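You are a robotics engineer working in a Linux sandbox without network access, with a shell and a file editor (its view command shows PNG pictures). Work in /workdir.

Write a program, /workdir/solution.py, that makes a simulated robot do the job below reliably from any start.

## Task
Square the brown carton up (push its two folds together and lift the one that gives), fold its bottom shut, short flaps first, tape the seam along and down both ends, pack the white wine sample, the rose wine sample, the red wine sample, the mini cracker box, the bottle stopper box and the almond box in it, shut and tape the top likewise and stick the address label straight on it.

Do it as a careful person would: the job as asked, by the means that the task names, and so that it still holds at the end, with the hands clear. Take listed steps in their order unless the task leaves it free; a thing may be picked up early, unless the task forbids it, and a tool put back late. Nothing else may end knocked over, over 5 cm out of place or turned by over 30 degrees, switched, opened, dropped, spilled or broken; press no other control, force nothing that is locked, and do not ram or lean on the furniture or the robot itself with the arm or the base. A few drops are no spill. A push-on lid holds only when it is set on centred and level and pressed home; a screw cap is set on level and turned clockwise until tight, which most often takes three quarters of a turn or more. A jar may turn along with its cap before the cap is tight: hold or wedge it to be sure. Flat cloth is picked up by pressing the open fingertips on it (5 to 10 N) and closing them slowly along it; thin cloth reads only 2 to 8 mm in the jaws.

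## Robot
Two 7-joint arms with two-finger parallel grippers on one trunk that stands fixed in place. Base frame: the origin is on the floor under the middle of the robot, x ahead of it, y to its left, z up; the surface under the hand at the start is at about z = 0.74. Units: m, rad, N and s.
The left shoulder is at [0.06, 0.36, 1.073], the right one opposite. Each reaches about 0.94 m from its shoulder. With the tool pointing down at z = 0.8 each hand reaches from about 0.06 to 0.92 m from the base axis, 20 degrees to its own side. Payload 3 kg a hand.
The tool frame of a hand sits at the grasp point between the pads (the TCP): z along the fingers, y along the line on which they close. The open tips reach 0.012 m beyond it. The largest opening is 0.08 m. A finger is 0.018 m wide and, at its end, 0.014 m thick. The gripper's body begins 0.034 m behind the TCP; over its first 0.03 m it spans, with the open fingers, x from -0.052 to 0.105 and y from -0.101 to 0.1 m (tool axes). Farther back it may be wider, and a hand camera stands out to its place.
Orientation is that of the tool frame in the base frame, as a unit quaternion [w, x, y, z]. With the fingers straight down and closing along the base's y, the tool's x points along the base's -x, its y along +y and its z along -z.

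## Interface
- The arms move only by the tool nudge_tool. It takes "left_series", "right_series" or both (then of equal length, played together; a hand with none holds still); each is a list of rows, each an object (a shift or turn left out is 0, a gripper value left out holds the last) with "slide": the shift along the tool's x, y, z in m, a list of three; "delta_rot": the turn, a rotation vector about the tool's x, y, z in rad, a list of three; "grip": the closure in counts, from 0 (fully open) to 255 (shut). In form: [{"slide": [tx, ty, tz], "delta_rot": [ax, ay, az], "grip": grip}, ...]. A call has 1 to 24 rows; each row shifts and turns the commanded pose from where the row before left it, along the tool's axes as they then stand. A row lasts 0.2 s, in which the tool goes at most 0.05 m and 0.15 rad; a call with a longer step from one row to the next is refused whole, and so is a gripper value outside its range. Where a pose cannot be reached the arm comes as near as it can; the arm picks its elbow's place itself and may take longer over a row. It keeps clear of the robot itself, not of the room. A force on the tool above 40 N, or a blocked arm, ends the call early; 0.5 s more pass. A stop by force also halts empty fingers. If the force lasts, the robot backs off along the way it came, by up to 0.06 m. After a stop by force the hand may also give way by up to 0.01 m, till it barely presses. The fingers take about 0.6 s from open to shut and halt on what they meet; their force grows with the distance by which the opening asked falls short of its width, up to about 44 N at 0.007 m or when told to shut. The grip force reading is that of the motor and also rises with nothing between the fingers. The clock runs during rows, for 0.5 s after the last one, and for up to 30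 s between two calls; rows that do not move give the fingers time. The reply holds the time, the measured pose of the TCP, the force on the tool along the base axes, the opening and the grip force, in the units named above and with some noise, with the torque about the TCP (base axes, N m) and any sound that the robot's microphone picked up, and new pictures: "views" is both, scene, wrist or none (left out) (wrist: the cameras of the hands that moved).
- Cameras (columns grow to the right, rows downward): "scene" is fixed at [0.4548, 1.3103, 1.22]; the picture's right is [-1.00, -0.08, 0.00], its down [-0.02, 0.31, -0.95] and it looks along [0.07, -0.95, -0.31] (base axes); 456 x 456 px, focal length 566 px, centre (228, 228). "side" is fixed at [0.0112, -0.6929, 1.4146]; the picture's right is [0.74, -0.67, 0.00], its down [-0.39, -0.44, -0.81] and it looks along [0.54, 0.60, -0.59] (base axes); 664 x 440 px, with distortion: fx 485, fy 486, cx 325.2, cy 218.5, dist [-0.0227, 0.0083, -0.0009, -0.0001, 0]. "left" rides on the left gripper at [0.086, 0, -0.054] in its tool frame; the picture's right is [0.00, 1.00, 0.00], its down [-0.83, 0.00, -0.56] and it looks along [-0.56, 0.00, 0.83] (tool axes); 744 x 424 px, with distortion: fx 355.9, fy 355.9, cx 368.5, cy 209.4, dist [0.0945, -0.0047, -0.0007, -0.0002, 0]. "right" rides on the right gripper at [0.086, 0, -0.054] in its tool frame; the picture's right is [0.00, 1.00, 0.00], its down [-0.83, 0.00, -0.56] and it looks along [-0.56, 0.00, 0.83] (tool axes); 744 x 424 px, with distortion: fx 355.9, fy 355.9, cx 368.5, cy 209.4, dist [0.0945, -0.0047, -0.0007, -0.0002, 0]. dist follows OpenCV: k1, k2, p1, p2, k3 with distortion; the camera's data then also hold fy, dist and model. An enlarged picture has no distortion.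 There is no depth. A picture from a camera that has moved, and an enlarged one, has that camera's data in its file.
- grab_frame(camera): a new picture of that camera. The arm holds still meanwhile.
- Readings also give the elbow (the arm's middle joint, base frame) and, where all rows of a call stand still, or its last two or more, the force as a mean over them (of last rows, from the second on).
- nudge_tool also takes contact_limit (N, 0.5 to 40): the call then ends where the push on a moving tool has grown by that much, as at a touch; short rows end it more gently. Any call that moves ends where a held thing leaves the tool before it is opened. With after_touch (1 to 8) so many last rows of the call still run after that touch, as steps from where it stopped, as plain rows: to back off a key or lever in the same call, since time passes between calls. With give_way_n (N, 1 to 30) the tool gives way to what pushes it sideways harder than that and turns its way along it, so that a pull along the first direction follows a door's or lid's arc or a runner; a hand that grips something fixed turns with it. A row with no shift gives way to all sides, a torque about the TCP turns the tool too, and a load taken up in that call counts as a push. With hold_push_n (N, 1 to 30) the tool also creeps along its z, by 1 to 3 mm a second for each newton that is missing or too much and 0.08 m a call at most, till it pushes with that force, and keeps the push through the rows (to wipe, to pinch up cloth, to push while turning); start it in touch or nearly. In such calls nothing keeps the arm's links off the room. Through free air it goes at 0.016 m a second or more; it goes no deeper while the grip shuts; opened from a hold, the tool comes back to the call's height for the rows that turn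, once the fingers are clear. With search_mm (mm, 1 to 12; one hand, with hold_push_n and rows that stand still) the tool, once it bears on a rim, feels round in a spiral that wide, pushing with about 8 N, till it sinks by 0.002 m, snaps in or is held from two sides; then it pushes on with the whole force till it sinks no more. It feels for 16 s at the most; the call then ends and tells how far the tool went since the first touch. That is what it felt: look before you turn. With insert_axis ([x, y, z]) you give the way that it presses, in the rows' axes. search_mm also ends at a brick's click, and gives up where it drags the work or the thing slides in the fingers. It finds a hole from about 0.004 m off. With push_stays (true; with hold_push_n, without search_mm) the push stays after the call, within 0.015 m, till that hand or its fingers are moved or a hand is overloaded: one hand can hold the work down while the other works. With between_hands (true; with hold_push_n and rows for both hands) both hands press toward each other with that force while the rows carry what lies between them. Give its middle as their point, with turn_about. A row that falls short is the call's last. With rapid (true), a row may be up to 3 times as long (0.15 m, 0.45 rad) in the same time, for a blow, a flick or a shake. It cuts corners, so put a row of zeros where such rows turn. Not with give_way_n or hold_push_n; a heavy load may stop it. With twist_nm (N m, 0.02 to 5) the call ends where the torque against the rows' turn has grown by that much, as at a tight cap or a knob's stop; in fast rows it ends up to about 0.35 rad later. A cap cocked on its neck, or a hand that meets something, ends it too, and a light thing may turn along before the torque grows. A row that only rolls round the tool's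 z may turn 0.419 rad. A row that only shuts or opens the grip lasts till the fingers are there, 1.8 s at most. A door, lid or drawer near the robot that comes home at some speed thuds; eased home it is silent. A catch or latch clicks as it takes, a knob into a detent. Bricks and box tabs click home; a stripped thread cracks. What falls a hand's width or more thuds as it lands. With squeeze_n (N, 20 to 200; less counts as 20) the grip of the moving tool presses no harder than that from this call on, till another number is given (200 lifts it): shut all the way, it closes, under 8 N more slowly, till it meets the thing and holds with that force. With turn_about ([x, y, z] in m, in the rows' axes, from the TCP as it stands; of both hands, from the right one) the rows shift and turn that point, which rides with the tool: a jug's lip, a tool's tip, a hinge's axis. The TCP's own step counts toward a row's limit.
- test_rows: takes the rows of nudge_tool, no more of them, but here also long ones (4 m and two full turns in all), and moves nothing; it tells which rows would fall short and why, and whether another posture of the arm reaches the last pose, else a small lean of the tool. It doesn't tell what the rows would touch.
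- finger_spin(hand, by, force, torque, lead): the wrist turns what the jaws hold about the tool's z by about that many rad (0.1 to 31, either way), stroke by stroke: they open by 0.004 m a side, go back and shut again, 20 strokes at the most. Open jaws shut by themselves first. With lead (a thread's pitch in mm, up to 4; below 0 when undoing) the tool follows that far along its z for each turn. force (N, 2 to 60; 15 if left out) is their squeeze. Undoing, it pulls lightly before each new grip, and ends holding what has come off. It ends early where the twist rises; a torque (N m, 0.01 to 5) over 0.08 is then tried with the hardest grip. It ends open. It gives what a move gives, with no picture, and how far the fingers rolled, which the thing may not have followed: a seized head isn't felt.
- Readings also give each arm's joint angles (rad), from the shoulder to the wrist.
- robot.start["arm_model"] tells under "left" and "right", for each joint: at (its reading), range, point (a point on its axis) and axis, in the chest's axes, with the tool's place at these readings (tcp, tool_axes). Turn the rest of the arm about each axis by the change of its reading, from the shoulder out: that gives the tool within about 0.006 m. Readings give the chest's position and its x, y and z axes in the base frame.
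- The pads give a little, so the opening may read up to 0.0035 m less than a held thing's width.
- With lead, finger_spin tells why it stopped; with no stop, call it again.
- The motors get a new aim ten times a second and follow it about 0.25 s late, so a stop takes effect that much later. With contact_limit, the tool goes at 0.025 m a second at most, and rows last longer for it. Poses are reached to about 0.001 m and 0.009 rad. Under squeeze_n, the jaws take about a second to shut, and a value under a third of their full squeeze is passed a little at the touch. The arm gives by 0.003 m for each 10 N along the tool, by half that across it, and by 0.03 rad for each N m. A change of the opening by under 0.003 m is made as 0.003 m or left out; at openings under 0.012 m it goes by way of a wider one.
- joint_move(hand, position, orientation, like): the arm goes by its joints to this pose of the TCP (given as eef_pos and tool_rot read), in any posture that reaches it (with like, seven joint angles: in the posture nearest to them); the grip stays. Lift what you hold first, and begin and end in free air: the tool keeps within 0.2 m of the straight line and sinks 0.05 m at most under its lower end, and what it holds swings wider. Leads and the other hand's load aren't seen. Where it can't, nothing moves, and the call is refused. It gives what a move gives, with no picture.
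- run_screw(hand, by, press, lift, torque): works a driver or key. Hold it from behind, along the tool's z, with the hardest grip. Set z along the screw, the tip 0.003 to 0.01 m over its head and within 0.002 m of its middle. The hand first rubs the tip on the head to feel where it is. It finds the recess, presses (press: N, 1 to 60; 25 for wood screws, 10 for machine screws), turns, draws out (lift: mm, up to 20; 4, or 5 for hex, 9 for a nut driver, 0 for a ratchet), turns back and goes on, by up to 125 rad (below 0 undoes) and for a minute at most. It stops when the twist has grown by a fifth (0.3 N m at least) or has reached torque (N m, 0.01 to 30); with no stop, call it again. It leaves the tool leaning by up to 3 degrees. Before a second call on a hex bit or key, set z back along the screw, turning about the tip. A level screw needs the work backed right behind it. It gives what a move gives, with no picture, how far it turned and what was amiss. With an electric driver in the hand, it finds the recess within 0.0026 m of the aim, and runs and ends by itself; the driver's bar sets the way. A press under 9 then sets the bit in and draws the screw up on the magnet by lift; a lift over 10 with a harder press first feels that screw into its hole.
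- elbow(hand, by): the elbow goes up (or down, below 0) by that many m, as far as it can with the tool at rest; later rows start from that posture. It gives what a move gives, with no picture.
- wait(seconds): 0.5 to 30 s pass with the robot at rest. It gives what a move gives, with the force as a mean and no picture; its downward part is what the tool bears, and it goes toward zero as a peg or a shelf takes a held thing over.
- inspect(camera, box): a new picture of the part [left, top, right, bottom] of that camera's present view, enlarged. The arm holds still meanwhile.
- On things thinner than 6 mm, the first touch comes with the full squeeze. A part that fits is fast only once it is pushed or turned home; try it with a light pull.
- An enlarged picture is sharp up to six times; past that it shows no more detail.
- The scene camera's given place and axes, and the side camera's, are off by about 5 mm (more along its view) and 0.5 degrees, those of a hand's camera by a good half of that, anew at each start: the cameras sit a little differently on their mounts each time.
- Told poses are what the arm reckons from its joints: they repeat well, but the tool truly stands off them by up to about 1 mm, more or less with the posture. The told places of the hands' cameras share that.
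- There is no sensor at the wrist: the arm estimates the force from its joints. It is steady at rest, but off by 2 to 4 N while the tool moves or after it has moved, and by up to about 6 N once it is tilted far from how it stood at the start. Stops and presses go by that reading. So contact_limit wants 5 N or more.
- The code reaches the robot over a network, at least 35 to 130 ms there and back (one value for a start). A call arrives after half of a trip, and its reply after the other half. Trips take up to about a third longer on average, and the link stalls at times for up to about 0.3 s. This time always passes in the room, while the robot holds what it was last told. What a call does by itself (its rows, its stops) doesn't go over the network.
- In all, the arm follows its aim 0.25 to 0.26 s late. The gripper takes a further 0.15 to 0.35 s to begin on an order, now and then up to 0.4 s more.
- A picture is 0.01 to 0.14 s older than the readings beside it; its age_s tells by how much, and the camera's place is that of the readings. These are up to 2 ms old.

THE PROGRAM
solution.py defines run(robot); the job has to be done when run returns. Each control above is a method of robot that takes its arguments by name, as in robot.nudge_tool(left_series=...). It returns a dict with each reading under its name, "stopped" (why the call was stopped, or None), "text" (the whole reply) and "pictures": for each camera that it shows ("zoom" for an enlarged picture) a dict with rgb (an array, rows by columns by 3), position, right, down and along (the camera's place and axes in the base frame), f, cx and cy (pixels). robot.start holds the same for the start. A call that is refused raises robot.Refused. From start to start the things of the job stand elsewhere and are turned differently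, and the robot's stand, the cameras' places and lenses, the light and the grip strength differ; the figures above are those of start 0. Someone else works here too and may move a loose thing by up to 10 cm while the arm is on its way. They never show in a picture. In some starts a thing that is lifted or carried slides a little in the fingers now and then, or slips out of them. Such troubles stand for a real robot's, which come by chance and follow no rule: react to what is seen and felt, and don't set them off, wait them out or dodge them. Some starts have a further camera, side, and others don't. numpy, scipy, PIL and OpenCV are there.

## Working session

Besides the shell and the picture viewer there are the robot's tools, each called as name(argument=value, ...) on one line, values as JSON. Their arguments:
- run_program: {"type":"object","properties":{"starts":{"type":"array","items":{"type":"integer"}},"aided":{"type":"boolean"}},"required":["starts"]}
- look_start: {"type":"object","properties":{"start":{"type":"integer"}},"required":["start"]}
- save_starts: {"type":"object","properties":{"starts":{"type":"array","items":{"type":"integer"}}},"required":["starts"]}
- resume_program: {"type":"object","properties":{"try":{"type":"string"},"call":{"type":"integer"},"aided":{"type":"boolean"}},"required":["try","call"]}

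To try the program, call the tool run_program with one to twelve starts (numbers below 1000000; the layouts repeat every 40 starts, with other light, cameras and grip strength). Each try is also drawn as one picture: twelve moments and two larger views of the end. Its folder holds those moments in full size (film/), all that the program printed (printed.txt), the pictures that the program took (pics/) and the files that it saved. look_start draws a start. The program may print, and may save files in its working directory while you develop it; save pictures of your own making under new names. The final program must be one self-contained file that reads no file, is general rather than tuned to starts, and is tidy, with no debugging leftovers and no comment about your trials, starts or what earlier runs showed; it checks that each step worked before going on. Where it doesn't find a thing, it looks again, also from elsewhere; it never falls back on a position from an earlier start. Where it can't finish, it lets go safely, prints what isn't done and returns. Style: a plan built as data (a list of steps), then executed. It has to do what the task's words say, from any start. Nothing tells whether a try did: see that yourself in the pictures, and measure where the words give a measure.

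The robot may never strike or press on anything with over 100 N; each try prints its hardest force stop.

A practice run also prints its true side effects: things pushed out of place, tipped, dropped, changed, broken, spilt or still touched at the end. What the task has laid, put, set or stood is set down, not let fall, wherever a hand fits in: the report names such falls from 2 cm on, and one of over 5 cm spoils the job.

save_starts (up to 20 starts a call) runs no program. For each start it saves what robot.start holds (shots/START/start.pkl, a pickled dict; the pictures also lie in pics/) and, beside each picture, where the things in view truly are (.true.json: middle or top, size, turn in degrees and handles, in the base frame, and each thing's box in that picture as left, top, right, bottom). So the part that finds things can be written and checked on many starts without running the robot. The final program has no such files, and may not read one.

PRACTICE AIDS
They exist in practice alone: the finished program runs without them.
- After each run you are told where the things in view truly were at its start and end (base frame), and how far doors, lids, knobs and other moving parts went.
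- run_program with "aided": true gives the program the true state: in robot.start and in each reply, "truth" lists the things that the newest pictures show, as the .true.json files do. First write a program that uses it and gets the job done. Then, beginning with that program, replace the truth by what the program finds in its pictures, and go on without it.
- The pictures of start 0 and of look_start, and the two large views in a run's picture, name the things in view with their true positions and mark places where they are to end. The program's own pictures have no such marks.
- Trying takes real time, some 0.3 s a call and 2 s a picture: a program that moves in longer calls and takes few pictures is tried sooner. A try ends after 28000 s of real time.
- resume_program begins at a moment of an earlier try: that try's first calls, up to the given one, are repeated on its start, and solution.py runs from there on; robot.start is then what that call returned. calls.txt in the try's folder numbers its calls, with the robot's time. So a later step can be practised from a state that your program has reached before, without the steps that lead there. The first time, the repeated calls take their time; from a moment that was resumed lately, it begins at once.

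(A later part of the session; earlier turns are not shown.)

```bash
cd /workdir && ls && wc -l src/*.py && ls runs | tail -8
```

```text
data
dev
pics
runs
shots
solution.py
src
start0
tools
view
  104 src/a_geometry.py
   86 src/b_arm.py
  143 src/c_rig.py
  203 src/d_things.py
  178 src/e_views.py
  174 src/f_eyes.py
  134 src/g_square.py
   96 src/h_flaps.py
  111 src/i_tape.py
  157 src/j_pack.py
   84 src/k_label.py
  132 src/l_layout.py
   50 src/x_plan.py
   91 src/z_dev.py
 1743 total
062_start99
063_start106
063_start107
063_start108
063_start109
064_start47
064_start62
064_start68
```

```bash
cd /workdir && for n in 47 62 68; do echo "=== $n"; grep -v '^\.' runs/064_start$n/log.txt | cut -c1-220 | head -70; done
```

```text
=== 47
== look
 5.1 l [0.42 0.46 1.14] jm [-0.2  -0.59 -0.06  2.46 -0.04  1.27 -0.24] 
 7.2 r [ 0.419 -0.46   1.139] jm [-0.23 -0.59 -0.04  2.46 -0.02  1.26 -0.26] 
    CMP bottle stopper box [0.426 0.126] 76 err [ 3 -2] 5.8 
 30.7 l [0.42 0.46 1.14] jm [-0.25 -0.58 -0.02  2.46 -0.01  1.27 -0.26] 
 33.3 r [ 0.42 -0.46  1.14] jm [-0.25 -0.59 -0.02  2.46 -0.01  1.27 -0.26] 
== room
    best (array([0.53, 0.1 ]), np.float64(0.0)) 0.02
    best (array([ 0.58, -0.04]), np.float64(-100.0)) 0.03
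    awkward ['rose wine sample', 'bottle stopper box']
    Hold(hand='left', end=-1, offset=0, pitch=15, roll=-15, margin=0.011)
 41.8 l [0.79  0.014 1.06 ] jm [ 0.66  0.73 -0.38  1.17  0.49  0.98  1.73] 
    CMP rose wine sample [ 0.82  -0.025] 86 err [-1 -1] -0.1 
 55.7 l [0.797 0.249 1.06 ] jm [ 0.09  0.66 -0.01  1.16  0.28  1.32  1.59] 
 61.0 l [0.84  0.226 0.775] e [0 1 7] 0.00 F [-1  0  0] w0.037  row 9 (left hand): the force on the tool changed by as much
    awkward ['bottle stopper box']
    Hold(hand='left', end=-1, offset=0, pitch=0, roll=0, margin=0.011)
 69.2 l [0.426 0.126 1.06 ] jm [-0.54 -0.64  1.    2.42  0.58  1.17  1.43] 
    CMP bottle stopper box [0.427 0.124] 75 err [ 4 -4] 4.7 
 82.3 l [0.44  0.275 1.06 ] jm [-0.84 -0.82  0.93  2.53  0.67  1.26  1.24] 
 87.7 l [0.441 0.276 0.77 ] e [1 1 2] 0.00 F [0 1 1] w0.031  row 9 (left hand): the force on the tool changed by as much
    awkward []
== square
 96.9 l [0.579 0.21  1.12 ] jm [-0.63 -0.12  0.8   2.06  0.38  1.15 -1.56] 
 99.7 r [ 0.578 -0.329  1.121] jm [ 0.04 -0.12 -0.06  2.09  0.27  1.19 -1.7 ] 
    CMP carton [ 0.578 -0.061] -100 err [ 0 -2] -0.1 
 109.2 l [0.578 0.055 0.763] e [0 1 5] 0.01 F [-4  6 14] w0.000  
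 109.2 r [ 0.578 -0.176  0.766] e [ 0 -1  8] 0.01 F [-7 -2 21] w0.000  
 110.8 l [0.58  0.073 0.763] e [ 0 -2  5] 0.01 F [-2 -4 11] w0.000  
 110.8 r [ 0.582 -0.159  0.766] e [ 2 -4  8] 0.01 F [-2 -8 18] w0.000  
 115.0 l [0.578 0.209 1.12 ] jm [ 0.02 -0.09  0.18  2.07  0.3   1.13 -1.5 ] 
 117.1 r [ 0.578 -0.33   1.12 ] jm [ 0.02 -0.12 -0.04  2.09  0.28  1.19 -1.7 ] 
    CMP carton [ 0.581 -0.043] -99 err [ 0 -2] 0.6 
 121.3 r [ 0.544 -0.263  1.034] jm [ 0.09 -0.1   0.13  2.28 -0.08  1.   -1.14] 
 122.5 l [0.617 0.174 1.034] jm [ 0.07  0.15  0.23  1.99  0.13  0.99 -1.52] 
 130.4 r [ 0.547 -0.244  0.754] e [ -4 -26   0] 0.00 F [1 0 0] w0.049  row 13 (right hand): the force on the tool changed by as mu
 132.0 r [ 0.547 -0.24   0.76 ] e [-1 -3 -1] 0.01 F [ 0 -8  0] w0.049  
 133.0 l [0.618 0.184 0.754] e [1 5 0] 0.00 F [0 9 0] w0.048  
 133.0 r [ 0.548 -0.239  0.76 ] e [-1 -5 -1] 0.01 F [ -2 -12   0] w0.049  
 134.0 l [0.618 0.185 0.754] e [2 7 0] 0.01 F [ 1 12  1] w0.048  
 134.0 r [ 0.548 -0.237  0.76 ] e [-1 -7 -1] 0.01 F [ -2 -15   0] w0.049  
 135.0 l [0.619 0.187 0.753] e [2 8 0] 0.01 F [ 0 16  2] w0.049  
 135.0 r [ 0.549 -0.235  0.759] e [-1 -8 -1] 0.01 F [ -3 -19   1] w0.049  
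 137.3 l [0.618 0.185 0.753] e [2 7 0] 0.01 F [ 0 12 -1] w0.049  
 137.3 r [ 0.552 -0.215  0.836] e [-1 -5  2] 0.01 F [ -3 -12   4] w0.049  
 159.1 l [0.58  0.227 1.12 ] jm [-0.11 -0.09  0.27  2.07  0.31  1.14 -1.54] 
 161.2 r [ 0.58  -0.313  1.12 ] jm [ 0.11 -0.11 -0.1   2.08  0.27  1.18 -1.66] 
    carton [   0.5802   -0.0456 -100.6096   86.1511] 303 0.91 [0. 0.]
    CMP tube [ 0.58  -0.046] -101 err [ 0 -1] -1.6 angle 86
== stand
 165.0 l [0.42 0.46 1.14] jm [-0.26 -0.58 -0.02  2.46 -0.    1.27 -0.27] 
 168.7 r [ 0.408 -0.013  1.032] jm [ 0.32 -0.24  0.62  2.53 -1.12  0.72  0.41] 
 185.8 r [0.52  0.014 0.994] e [ 0  0 10] 0.01 F [0 1 1] w0.003  row 10 (right hand): the force on the tool changed by as mu
== fold
 193.4 l [0.53 0.37 1.12] jm [ 0.04 -0.26 -0.14  2.23  0.24  1.2  -1.76] 
 197.1 r [ 0.53 -0.17  1.12] jm [ 0.24 -0.2   0.06  2.2   0.29  1.08 -1.4 ] 
    carton [ 0.5319  0.1001 -0.5627 -5.8821 -0.5578  1.7598  0.6591  0.7637] 401 0.95 [0. 0.]
    CMP box [0.532 0.1  ] -1 err [0 0] -0.6 l-0 r0 f0 b0 w84 z0.927
 199.2 l [0.676 0.222 1.121] jm [ 0.19  0.23  0.03  1.64 -0.01  1.27 -1.35] 
 205.5 r [ 0.339 -0.075  1.123] jm [-0.99  1.11  2.18  2.35 -0.82  1.62 -3.17] 
 228.0 r [ 0.529 -0.17   1.12 ] jm [-1.31  0.92  1.93  2.17 -0.69  1.25 -0.66] 
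    carton [ 0.5351  0.1011 -1.6243 -3.5754 72.     -0.3667 72.      9.1835] 193 0.92 [0. 0.]
    CMP box [0.535 0.101] -2 err [3 1] -0.5 l71 r70 f-2 b-1 w84 z0.927
 237.2 r [0.533 0.013 1.026] e [1 1 6] 0.00 F [-2  0 16] w0.080  
 239.6 r [0.534 0.058 1.01 ] e [1 0 5] 0.01 F [ 0  1 12] w0.080  
 241.5 r [0.534 0.059 1.008] e [1 0 4] 0.01 F [-1  1 10] w0.080  
 242.5 r [0.534 0.059 1.008] e [1 0 3] 0.00 F [0 1 8] w0.080  
 245.1 r [0.534 0.058 1.008] e [0 0 3] 0.00 F [0 1 8] w0.080  
 247.8 r [0.536 0.098 0.943] e [1 0 4] 0.00 F [-1  2  6] w0.080  
    carton [ 0.5319  0.1009 -2.2474 -1.8877 75.      0.5361 75.     49.5539] 395 0.79 [0. 0.]
=== 62
== look
 4.3 l [0.42 0.46 1.14] jm [-0.3  -0.58  0.02  2.46  0.01  1.27 -0.28] 
 6.8 r [ 0.42 -0.46  1.14] jm [-0.25 -0.59 -0.02  2.46 -0.01  1.26 -0.27] 
 30.1 l [0.419 0.46  1.141] jm [-0.24 -0.59 -0.02  2.46 -0.02  1.27 -0.26] 
 33.4 r [ 0.42 -0.46  1.14] jm [-0.24 -0.59 -0.03  2.46 -0.01  1.27 -0.26] 
== room
    best (array([0.53, 0.12]), np.float64(0.0)) 0.02
    best (array([0.5 , 0.14]), np.float64(-80.0)) 0.13
    awkward ['white wine sample', 'rose wine sample', 'almond box']
    Hold(hand='left', end=-1, offset=0, pitch=0, roll=0, margin=0.011)
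 43.2 l [0.444 0.414 1.06 ] jm [ 1.09 -1.02 -1.02  2.51 -0.83  1.41 -2.92] 
    CMP white wine sample [0.444 0.414] 161 err [-1  0] -0.2 
 55.8 l [0.39  0.425 1.06 ] jm [ 1.02 -1.27 -0.96  2.63 -0.9   1.58 -3.32] 
 61.2 l [0.39  0.424 0.776] e [ 0 -1  4] 0.00 F [1 0 2] w0.034  row 10 (left hand): the force on the tool changed by as muc
    awkward ['rose wine sample', 'almond box']
    Hold(hand='left', end=-1, offset=0, pitch=0, roll=0, margin=0.011)
 73.4 l [0.646 0.215 1.06 ] jm [ 1.34  0.45 -1.25  1.85  0.47  1.18  1.76] 
    CMP rose wine sample [0.68  0.178] 104 err [0 1] 0.3 
 87.7 l [0.698 0.278 1.06 ] jm [ 0.43  0.32 -0.34  1.7   0.12  1.16  1.63] 
    awkward ['almond box']
    Hold(hand='left', end=-1, offset=0, pitch=0, roll=0, margin=0.011)
 105.4 l [0.565 0.39  1.06 ] jm [ 1.55 -0.94 -1.31  2.15 -0.91  1.42 -3.06] 
    CMP almond box [0.565 0.39 ] 150 err [0 0] 0.3 
 117.9 l [0.565 0.425 1.06 ] jm [ 1.54 -1.06 -1.3   2.13 -1.    1.51 -3.34] 
 123.3 l [0.566 0.425 0.769] e [1 0 3] 0.01 F [0 1 1] w0.041  row 9 (left hand): the force on the tool changed by as much
    awkward []
== square
 132.9 l [0.49  0.354 1.12 ] jm [ 1.24 -0.95 -1.05  2.33 -0.56  1.33 -1.05] 
 135.2 r [ 0.49  -0.186  1.12 ] jm [ 0.24 -0.33  0.06  2.32  0.3   1.09 -1.42] 
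    CMP carton [0.491 0.082] -72 err [ 1 -1] -0.1 
 145.6 l [0.484 0.195 0.763] e [ 0 -1  5] 0.00 F [-2  1 16] w0.000  
 145.6 r [ 0.499 -0.033  0.766] e [0 0 8] 0.00 F [-3 -2 14] w0.000  
 148.2 l [0.508 0.25  0.763] e [ 1 -4  5] 0.01 F [-1 -8 15] w0.000  
 148.2 r [0.494 0.023 0.766] e [ 2 -3  8] 0.01 F [ 0 -6 14] w0.000  
 152.0 l [0.491 0.352 1.12 ] jm [ 0.93 -0.63 -0.87  2.35 -0.23  1.19 -1.33] 
 153.6 r [ 0.491 -0.188  1.12 ] jm [ 0.25 -0.33  0.04  2.32  0.3   1.09 -1.41] 
    CMP carton [0.501 0.137] -79 err [ 1 -2] -0.4 
 157.5 r [ 0.543 -0.082  1.034] jm [-0.17  0.11  0.74  2.06 -0.18  1.04 -1.1 ] 
 159.2 l [0.461 0.353 1.033] jm [ 1.26 -1.11 -1.15  2.54 -0.88  1.3  -0.69] 
 166.3 r [ 0.539 -0.066  0.754] e [  5 -28  -1] 0.00 F [ 1 -3 -2] w0.048  row 12 (right hand): the force on the tool changed by as mu
 167.9 l [0.461 0.359 0.753] e [ 0  3 -1] 0.01 F [-1  8  1] w0.048  
 167.9 r [ 0.538 -0.062  0.76 ] e [ 1 -4  0] 0.01 F [  3 -10  -2] w0.048  
 168.9 l [0.461 0.36  0.753] e [ 0  4 -1] 0.01 F [-2 11  1] w0.048  
 168.9 r [ 0.539 -0.061  0.76 ] e [ 2 -6  0] 0.01 F [  4 -14  -1] w0.048  
 169.9 l [0.461 0.362 0.753] e [-1  6 -1] 0.01 F [-2 14  1] w0.048  
 169.9 r [ 0.538 -0.06   0.76 ] e [ 2 -7  0] 0.01 F [  4 -17  -1] w0.048  
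 170.9 l [0.461 0.363 0.753] e [-1  7 -1] 0.01 F [-3 17  1] w0.048  
 170.9 r [ 0.538 -0.058  0.76 ] e [ 3 -9  0] 0.01 F [  3 -20   0] w0.048  
 173.2 l [0.461 0.361 0.753] e [ 0  4 -1] 0.01 F [-1 11 -1] w0.048  
 173.2 r [ 0.536 -0.038  0.837] e [ 2 -5  2] 0.00 F [  4 -12   2] w0.048  
 195.3 l [0.501 0.407 1.12 ] jm [ 1.09 -0.79 -1.06  2.28 -0.43  1.3  -1.29] 
 197.5 r [ 0.502 -0.133  1.12 ] jm [ 0.24 -0.24  0.15  2.24  0.32  1.06 -1.33] 
    carton [  0.5053   0.1291 -78.229   84.3817] 311 0.93 [0. 0.]
    CMP tube [0.505 0.129] -78 err [1 3] 0.8 angle 84
== stand
 202.1 l [0.42 0.46 1.14] jm [ 0.04 -0.61 -0.25  2.46 -0.15  1.28 -0.13] 
 205.3 r [0.334 0.094 1.031] jm [ 0.39 -0.16  0.73  2.46 -1.25  0.6   0.37] 
 222.8 r [0.52  0.034 0.994] e [ 0  0 10] 0.00 F [ 2  0 -1] w0.004  row 10 (right hand): the force on the tool changed by as mu
== fold
 230.9 l [0.53 0.39 1.12] jm [ 0.03 -0.24 -0.18  2.21  0.23  1.22 -1.8 ] 
 234.5 r [ 0.53 -0.15  1.12] jm [ 0.24 -0.18  0.09  2.18  0.3   1.08 -1.37] 
    carton [ 0.5274  0.1207  0.1074 -8.3593  0.1227  0.1988  0.3755  2.6293] 424 0.97 [0. 0.]
    CMP box [0.527 0.121] 0 err [1 0] -0.5 l0 r-0 f0 b0 w84 z0.927
 237.3 l [0.669 0.244 1.122] jm [ 0.18  0.19  0.01  1.69  0.    1.26 -1.38] 
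 245.5 r [ 0.336 -0.056  1.123] jm [-0.93  1.08  2.15  2.33 -0.83  1.6  -3.16] 
 268.0 r [ 0.528 -0.149  1.12 ] jm [-1.26  0.9   1.92  2.15 -0.68  1.24 -0.63] 
    carton [ 0.5288  0.124   0.0721 -2.8216 72.     -4.9188 72.      7.9122] 200 0.87 [0. 0.]
    CMP box [0.529 0.124] 0 err [1 3] 0.1 l71 r70 f-2 b-2 w84 z0.927
 276.6 r [0.529 0.035 1.025] e [0 0 5] 0.00 F [-1 -2 11] w0.080  
 279.0 r [0.529 0.081 1.009] e [0 0 5] 0.00 F [ 1  2 10] w0.080  
=== 68
== look
 6.0 l [0.421 0.459 1.14 ] jm [-0.25 -0.58 -0.02  2.45 -0.01  1.27 -0.26] 
 8.2 r [ 0.42 -0.46  1.14] jm [-0.22 -0.58 -0.04  2.45 -0.02  1.27 -0.25] 
 33.5 l [0.42 0.46 1.14] jm [-0.25 -0.58 -0.02  2.46 -0.01  1.27 -0.27] 
 36.8 r [ 0.42 -0.46  1.14] jm [-0.25 -0.58 -0.02  2.46 -0.01  1.27 -0.26] 
== room
    best (array([0.53, 0.12]), np.float64(0.0)) 0.02
    best (array([0.62, 0.  ]), np.float64(-90.0)) 0.04
    awkward ['mini cracker box', 'rose wine sample', 'bottle stopper box']
    Hold(hand='left', end=-1, offset=0, pitch=0, roll=0, margin=0.011)
 44.7 l [0.556 0.279 1.06 ] jm [-0.01 -0.12  0.17  2.24  0.02  1.03  1.21] 
    CMP mini cracker box [0.556 0.278] 60 err [ 0 -1] 0.3 
 53.4 l [0.556 0.279 0.774] e [0 1 1] 0.00 F [0 0 1] w0.036   heard: crack
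 58.0 l [0.541 0.3   1.06 ] jm [ 0.18 -0.18 -0.05  2.3  -0.01  1.02  1.7 ] 
 63.6 l [0.54  0.301 0.774] e [0 1 4] 0.01 F [0 0 0] w0.031  row 10 (left hand): the force on the tool changed by as muc
    awkward ['rose wine sample', 'bottle stopper box']
    Hold(hand='left', end=-1, offset=0, pitch=0, roll=0, margin=0.011)
 75.7 l [0.656 0.282 1.06 ] jm [-0.88  0.35  1.12  1.87 -0.35  1.14 -3.21] 
    CMP rose wine sample [0.696 0.253] 155 err [0 1] 0.4 
 89.4 l [0.772 0.25  1.06 ] jm [-0.56  0.94  1.23  1.23 -0.87  1.51 -3.39] 
 94.5 l [0.815 0.226 0.778] e [0 1 6] 0.00 F [ 0 -2  2] w0.034  row 9 (left hand): the force on the tool changed by as much
    awkward ['bottle stopper box']
    Hold(hand='left', end=-1, offset=0, pitch=0, roll=0, margin=0.011)
 102.2 l [0.44  0.164 1.06 ] jm [-1.32  0.97  2.02  2.4  -0.86  1.4  -3.  ] 
 111.3 l [0.42 0.46 1.14] jm [-0.3  -0.58  0.02  2.45  0.01  1.27 -0.28] 
    CMP bottle stopper box [0.44  0.164] 122 err [0 0] -0.7 
    Hold(hand='left', end=-1, offset=0, pitch=0, roll=0, margin=0.011)
 134.9 l [0.44  0.164 1.06 ] jm [-1.32  0.96  2.02  2.4  -0.85  1.39 -2.99] 
 144.5 l [0.42  0.461 1.14 ] jm [-0.3  -0.58  0.02  2.45  0.01  1.27 -0.28] 
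 147.1 r [ 0.42  -0.461  1.14 ] jm [-0.24 -0.58 -0.03  2.46 -0.01  1.27 -0.26] 
    CMP bottle stopper box [0.44  0.164] 122 err [0 0] -1.3 
    Hold(hand='left', end=-1, offset=0, pitch=0, roll=0, margin=0.011)
 170.2 l [0.441 0.164 1.06 ] jm [-1.32  0.97  2.02  2.4  -0.86  1.4  -3.  ] 
 179.1 l [0.42 0.46 1.14] jm [-0.3  -0.58  0.03  2.45  0.01  1.27 -0.28] 
 181.6 r [ 0.42 -0.46  1.14] jm [-0.25 -0.58 -0.02  2.46 -0.01  1.26 -0.26] 
    CMP bottle stopper box [0.44  0.164] 122 err [0 0] -1.2 
    Hold(hand='left', end=-1, offset=0, pitch=0, roll=0, margin=0.011)
 205.5 l [0.441 0.164 1.06 ] jm [-1.32  0.96  2.02  2.4  -0.85  1.39 -3.  ] 
 214.8 l [0.42 0.46 1.14] jm [-0.3  -0.59  0.02  2.46  0.02  1.26 -0.28] 
 217.4 r [ 0.42  -0.461  1.14 ] jm [-0.25 -0.58 -0.02  2.45 -0.01  1.27 -0.26] 
    CMP bottle stopper box [0.44  0.163] 122 err [ 0 -1] -1.0 
TROUBLE the bottle stopper box was not caught @['make_room:1594', '<genexpr>:1594', 'move_item:1525', 'take_item:1356']
```

```bash
cd /workdir && cat src/a_geometry.py src/b_arm.py src/c_rig.py
```

```text
"""Square up a flat carton, tape its bottom, pack six things, tape its top and label it."""
import math
from dataclasses import dataclass, field, replace
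from functools import cache

import cv2
import numpy as np
from scipy.ndimage import correlate1d, minimum_filter1d
from scipy.optimize import least_squares
from scipy.spatial.transform import Rotation

LEFT, RIGHT = "left", "right"
HANDS = (LEFT, RIGHT)
OTHER = {LEFT: RIGHT, RIGHT: LEFT}
SIDE = {LEFT: 1.0, RIGHT: -1.0}
AHEAD, ACROSS, UP = np.eye(3)
TABLE = 0.74


class Trouble(Exception):
    """A step did not do what it should."""


# ---------------------------------------------------------------- geometry
# Angles are in degrees unless a name says otherwise. A pose is (position, rotation matrix).

def vec(*values):
    return np.array(values, float)


def unit(v):
    return v / (np.linalg.norm(v, axis=-1, keepdims=True) + 1e-12)


def sin(degrees):
    return math.sin(math.radians(degrees))


def cos(degrees):
    return math.cos(math.radians(degrees))


def heading(degrees):
    return vec(cos(degrees), sin(degrees), 0)


def bearing(v):
    return math.degrees(math.atan2(v[1], v[0]))


def wrap(degrees, period=360):
    return (degrees + period / 2) % period - period / 2


def at_height(p, z):
    return vec(p[0], p[1], z)


def turn(axis, degrees):
    return Rotation.from_rotvec(unit(axis) * math.radians(degrees)).as_matrix()


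def from_rotvec(v):
    return Rotation.from_rotvec(v).as_matrix()


def to_rotvec(matrix):
    return Rotation.from_matrix(matrix).as_rotvec()


def aimed(fingers, camera):
    """The tool's rotation with the fingers along one direction and the camera toward another."""
    z = unit(fingers)
    x = unit(camera - z * (camera @ z))
    return np.column_stack([x, np.cross(z, x), z])


def leaning(toward, degrees, camera):
    """The tool pointing down, its wrist leaning toward a level direction."""
    return aimed(-UP * cos(degrees) - toward * sin(degrees), camera)


def moved(pose, shift):
    return pose[0] + shift, pose[1]


def between(a, b, share):
    return a[0] + (b[0] - a[0]) * share, a[1] @ from_rotvec(to_rotvec(a[1].T @ b[1]) * share)


def apart(a, b):
    """The distance (m) and the angle (rad) between two poses."""
    return np.linalg.norm(a[0] - b[0]), np.linalg.norm(to_rotvec(a[1].T @ b[1]))


def span(first, last, step):
    """Values after the first up to the last, at most a step apart."""
    return np.linspace(first, last, max(1, math.ceil(abs(last - first) / step - 1e-9)) + 1)[1:]



def grid(*lines):
    """All combinations of some lists of values, one in each row."""
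    return np.stack(np.meshgrid(*lines), -1).reshape(-1, len(lines)).astype(float)

# ---------------------------------------------------------------- arm kinematics

class Arm:
    """The kinematics of one arm, worked out for many postures at once."""

    def __init__(self, start, hand):
        model = start["arm_model"][hand]
        origin, axes = np.array(start["chest position"]), np.array(start["chest axes"]).T
        self.side = SIDE[hand]
        self.zero = np.array(model["at"])
        self.low, self.high = np.array(model["range"]).T
        self.points = np.array(model["point"]) @ axes.T + origin
        self.axes = np.array([unit(axes @ axis) for axis in model["axis"]])
        self.tcp = axes @ model["tcp"] + origin
        self.tool = axes @ np.array(model["tool_axes"]).T
        self.cross = np.array([np.cross(axis, -np.eye(3)) for axis in self.axes])
        low = vec(-1.6, -1.2, -1.8, 0.6, -2.4, 0.2, self.low[6])
        high = vec(1.6, 1.4, 1.8, 2.8, 2.4, 2.6, self.high[6])
        self.seeds = np.random.default_rng(0).uniform(low, high, (120, 7))

    def chain(self, q):
        """The tool's positions and rotations, and each joint's point and axis."""
        rotation, offset = np.tile(np.eye(3), (len(q), 1, 1)), np.zeros((len(q), 3))
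        points, axes = [], []
        for i, k in enumerate(self.cross):
            point = rotation @ self.points[i] + offset
            points.append(point)
            axes.append(rotation @ self.axes[i])
            angle = (q[:, i] - self.zero[i])[:, None, None]
            rotation = rotation @ (np.eye(3) + np.sin(angle) * k + (1 - np.cos(angle)) * (k @ k))
            offset = point - rotation @ self.points[i]
        return rotation @ self.tcp + offset, rotation @ self.tool, np.stack(points, 1), np.stack(axes, 1)

    def play(self, q):
        return np.minimum(q - self.low, self.high - q)

    def solve(self, q, pose, rounds):
        """Postures near q that reach the pose, easing off the joint limits, and what each misses it by."""
        for _ in range(rounds):
            p, rotation, points, axes = self.chain(q)
            error = np.hstack([pose[0] - p, 0.3 * to_rotvec(pose[1] @ rotation.transpose(0, 2, 1))])
            jacobian = np.concatenate([np.cross(axes, p[:, None] - points), 0.3 * axes], 2)
            damping = 1e-4 + 0.3 * (error ** 2).sum(1)
            square = jacobian.transpose(0, 2, 1) @ jacobian + damping[:, None, None] * np.eye(6)
            ease = 0.2 * np.sign(self.low + self.high - 2 * q) * np.maximum(0, 0.4 - self.play(q))
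            rest = error - np.einsum("nji,nj->ni", jacobian, ease)
            step = ease + (jacobian @ np.linalg.solve(square, rest[..., None]))[..., 0]
            q = np.clip(q + step, self.low, self.high)
        return q, np.linalg.norm(error, axis=1)

    def balls(self, q):
        """The middles of balls that fill the forearm from the elbow on, the wrist's housing and the hand."""
        p, rotation, points, axes = self.chain(q)
        elbow, wrist = points[:, 3], points[:, 5]
        forearm = [elbow + (wrist - elbow) * share for share in np.linspace(0, 1, 6)]
        hand = [p - rotation[:, :, 2] * back for back in (0.24, 0.17, 0.1)]
        return np.stack(forearm + [wrist + 0.085 * axes[:, 5]] + hand, 1)

    def comfort(self, q, miss, others):
        """Above zero for postures that reach with play at the joints and keep off the table and the other arm."""
        balls = self.balls(q)[:, :7]
        elbow = balls[:, 0]
        cramped = (np.maximum(0, 1.05 - elbow[:, 2]) * 4 + np.maximum(0, 0.16 - self.side * elbow[:, 1]) * 3
                   + np.maximum(0, -0.12 - elbow[:, 0]) * 3 + np.maximum(0, TABLE + 0.125 - balls[..., 2].min(1)) * 6)
        if others is not None:
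            cramped += np.maximum(0, 0.19 - np.linalg.norm(balls[:, :6, None] - others, axis=3).min((1, 2))) * 6
        return np.minimum(self.play(q).min(1), 0.45) - cramped - 100 * np.maximum(0, miss - 0.001)

    def plan(self, way, now=None, others=None):
        """The best posture in which to begin a way of poses, and its least comfort along the way."""
        q, miss = self.solve(self.seeds if now is None else np.vstack([now, self.seeds]), way[0], 30)
        score = self.comfort(q, miss, others)
        kept = np.argsort(-score)[:40]
        first, q, score = q[kept], q[kept], score[kept]
        for a, b in zip(way, way[1:]):
            distance, angle = apart(a, b)
            for share in span(0, 1, 1 / max(1, distance / 0.08, angle / 0.3)):
                q, miss = self.solve(q, between(a, b, share), 5)
                score = np.minimum(score, self.comfort(q, miss, others))
        effort = 0.02 * np.abs(first[:, [0, 2, 4]]).sum(1)
        if now is not None:
            effort += 0.02 * np.abs(first - now).sum(1)
        best = np.argmax(score - effort)
        return first[best], score[best]


# ---------------------------------------------------------------- moving the robot

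TIP = 0.012
OPEN = 0.08
FREE = 1.06
REST = {hand: (vec(0.42, 0.46 * SIDE[hand], 1.14), aimed(-UP, -AHEAD)) for hand in HANDS}


class Rig:
    """The robot's controls, with poses in the base frame."""

    def __init__(self, robot):
        self.robot = robot
        self.reading = robot.start
        self.arms = {hand: Arm(robot.start, hand) for hand in HANDS}
        self.aim = {hand: self.pose(hand) for hand in HANDS}

    def pose(self, hand):
        w, x, y, z = self.reading[hand + "_tool_rot"]
        return np.array(self.reading[hand + "_eef_pos"]), Rotation.from_quat([x, y, z, w]).as_matrix()

    def force(self, hand):
        return np.array(self.reading[hand + "_contact_force"])

    def width(self, hand):
        return self.reading[hand + "_grip_width"]

    def joints(self, hand):
        return np.array(self.reading[hand + "_joint angles"])

    def call(self, control, **arguments):
        self.reading = getattr(self.robot, control)(**arguments)
        if self.reading["stopped"]:
            self.aim = {hand: self.pose(hand) for hand in HANDS}
        return self.reading["stopped"]

    def wait(self, seconds):
        self.call("wait", seconds=seconds)

    def grip(self, openings, squeeze=None):
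        """Opens or shuts hands, given as {hand: opening}; a squeeze holds until the next one is given."""
        rows = {hand + "_series": [{"grip": round(255 * (1 - opening / OPEN))}] for hand, opening in openings.items()}
        self.call("nudge_tool", **rows, **({"squeeze_n": squeeze} if squeeze else {}))

    def stations(self, ways, pace, swing):
        """The ways cut into rows, each a {hand: pose}."""
        rows, here = [], {hand: self.aim[hand] for hand in ways}
        for poses in zip(*ways.values()):
            there = dict(zip(ways, poses))
            steps = [apart(here[hand], there[hand]) for hand in ways]
            count = max(1, *(max(distance / pace, angle / swing) for distance, angle in steps))
            rows += [{hand: between(here[hand], there[hand], share) for hand in ways}
                     for share in span(0, 1, 1 / count)]
            here = there
        return rows

    def follow(self, ways, pace=0.045, swing=0.14, gently=False, pressing=False, touch=None, **options):
        """Takes the hands along {hand: poses} together. With touch (N), tells whether they met something."""
        if touch:
            options["contact_limit"] = touch
        rows = self.stations(ways, pace, swing)
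        size = 20 if gently else 24
        for first in range(0, len(rows), size):
            part = rows[first:first + size]
            if gently:
                part = self.eased(part)
            series = {hand + "_series": self.series(hand, [row[hand] for row in part]) for hand in ways}
            stopped = self.call("nudge_tool", **series, **options)
            if stopped and touch and "as much as was asked" in stopped:
                return True
            if stopped:
                raise Trouble(stopped)
            for hand in ways:
                distance, angle = apart(self.pose(hand), self.aim[hand])
                short = distance > 0.016 or angle > 0.07
                if short or not (pressing or touch):
                    self.aim[hand] = self.pose(hand)
                if short:
                    raise Trouble(f"the {hand} hand fell short by {distance:.3f} m and {angle:.2f} rad")
        return False

    def eased(self, rows):
        """The rows with the first and the last cut up, for a soft start and stop."""
        def part(a, b, share):
            return {hand: between(a[hand], b[hand], share) for hand in b}

        if len(rows) == 1:
            rows = [part(self.aim, rows[0], 0.5), rows[0]]
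        return ([part(self.aim, rows[0], share) for share in (0.15, 0.5)] + rows[:-1]
                + [part(rows[-2], rows[-1], share) for share in (0.5, 0.85)] + rows[-1:])

    def series(self, hand, poses):
        rows = []
        for p, rotation in poses:
            p0, rotation0 = self.aim[hand]
            rows.append({"slide": (rotation0.T @ (p - p0)).tolist(),
                         "delta_rot": to_rotvec(rotation0.T @ rotation).tolist()})
            self.aim[hand] = p, rotation
        return rows

    def move(self, hand, *poses, **options):
        return self.follow({hand: poses}, **options)

    def shift(self, hand, *shifts, **options):
        """Moves a hand by one shift after another."""
        return self.move(hand, *(moved(self.aim[hand], shift) for shift in np.cumsum(shifts, 0)), **options)

    def rise(self, hand, z, **options):
        """Lifts a hand straight up to a height, if it is lower."""
        if self.aim[hand][0][2] < z - 0.005:
            self.shift(hand, UP * (z - self.aim[hand][0][2]), **options)

    def swing(self, hand, pose, *then):
        """Goes through free air by the joints, into a posture that suits the poses that come next."""
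        if not self.swung(hand, [pose, *then]):
            self.swung(hand, [REST[hand]])
            if not self.swung(hand, [pose, *then]):
                self.move(hand, pose)

    def swung(self, hand, way):
        other = self.arms[OTHER[hand]].balls(self.joints(OTHER[hand])[None])[0]
        posture, comfort = self.arms[hand].plan(way, self.joints(hand), other)
        if comfort < 0.15: log('  COMFORT', hand, '%.2f' % comfort)  # dev
        x, y, z, w = Rotation.from_matrix(way[0][1]).as_quat().tolist()
        try:
            stopped = self.call("joint_move", hand=hand, position=way[0][0].tolist(), orientation=[w, x, y, z],
                                like=posture.tolist())
        except self.robot.Refused:
            log('  REFUSED', hand, way[0][0], sys.exc_info()[1])  # dev
            return False
        self.aim[hand] = self.pose(hand)
        if stopped:
            raise Trouble(stopped)
        return True

    def rest(self, *hands):
        for hand in hands:
            if sum(apart(self.aim[hand], REST[hand])) > 0.03:
                self.swing(hand, REST[hand])

    def comfort(self, hand, way):
        return self.arms[hand].plan(way)[1]
```

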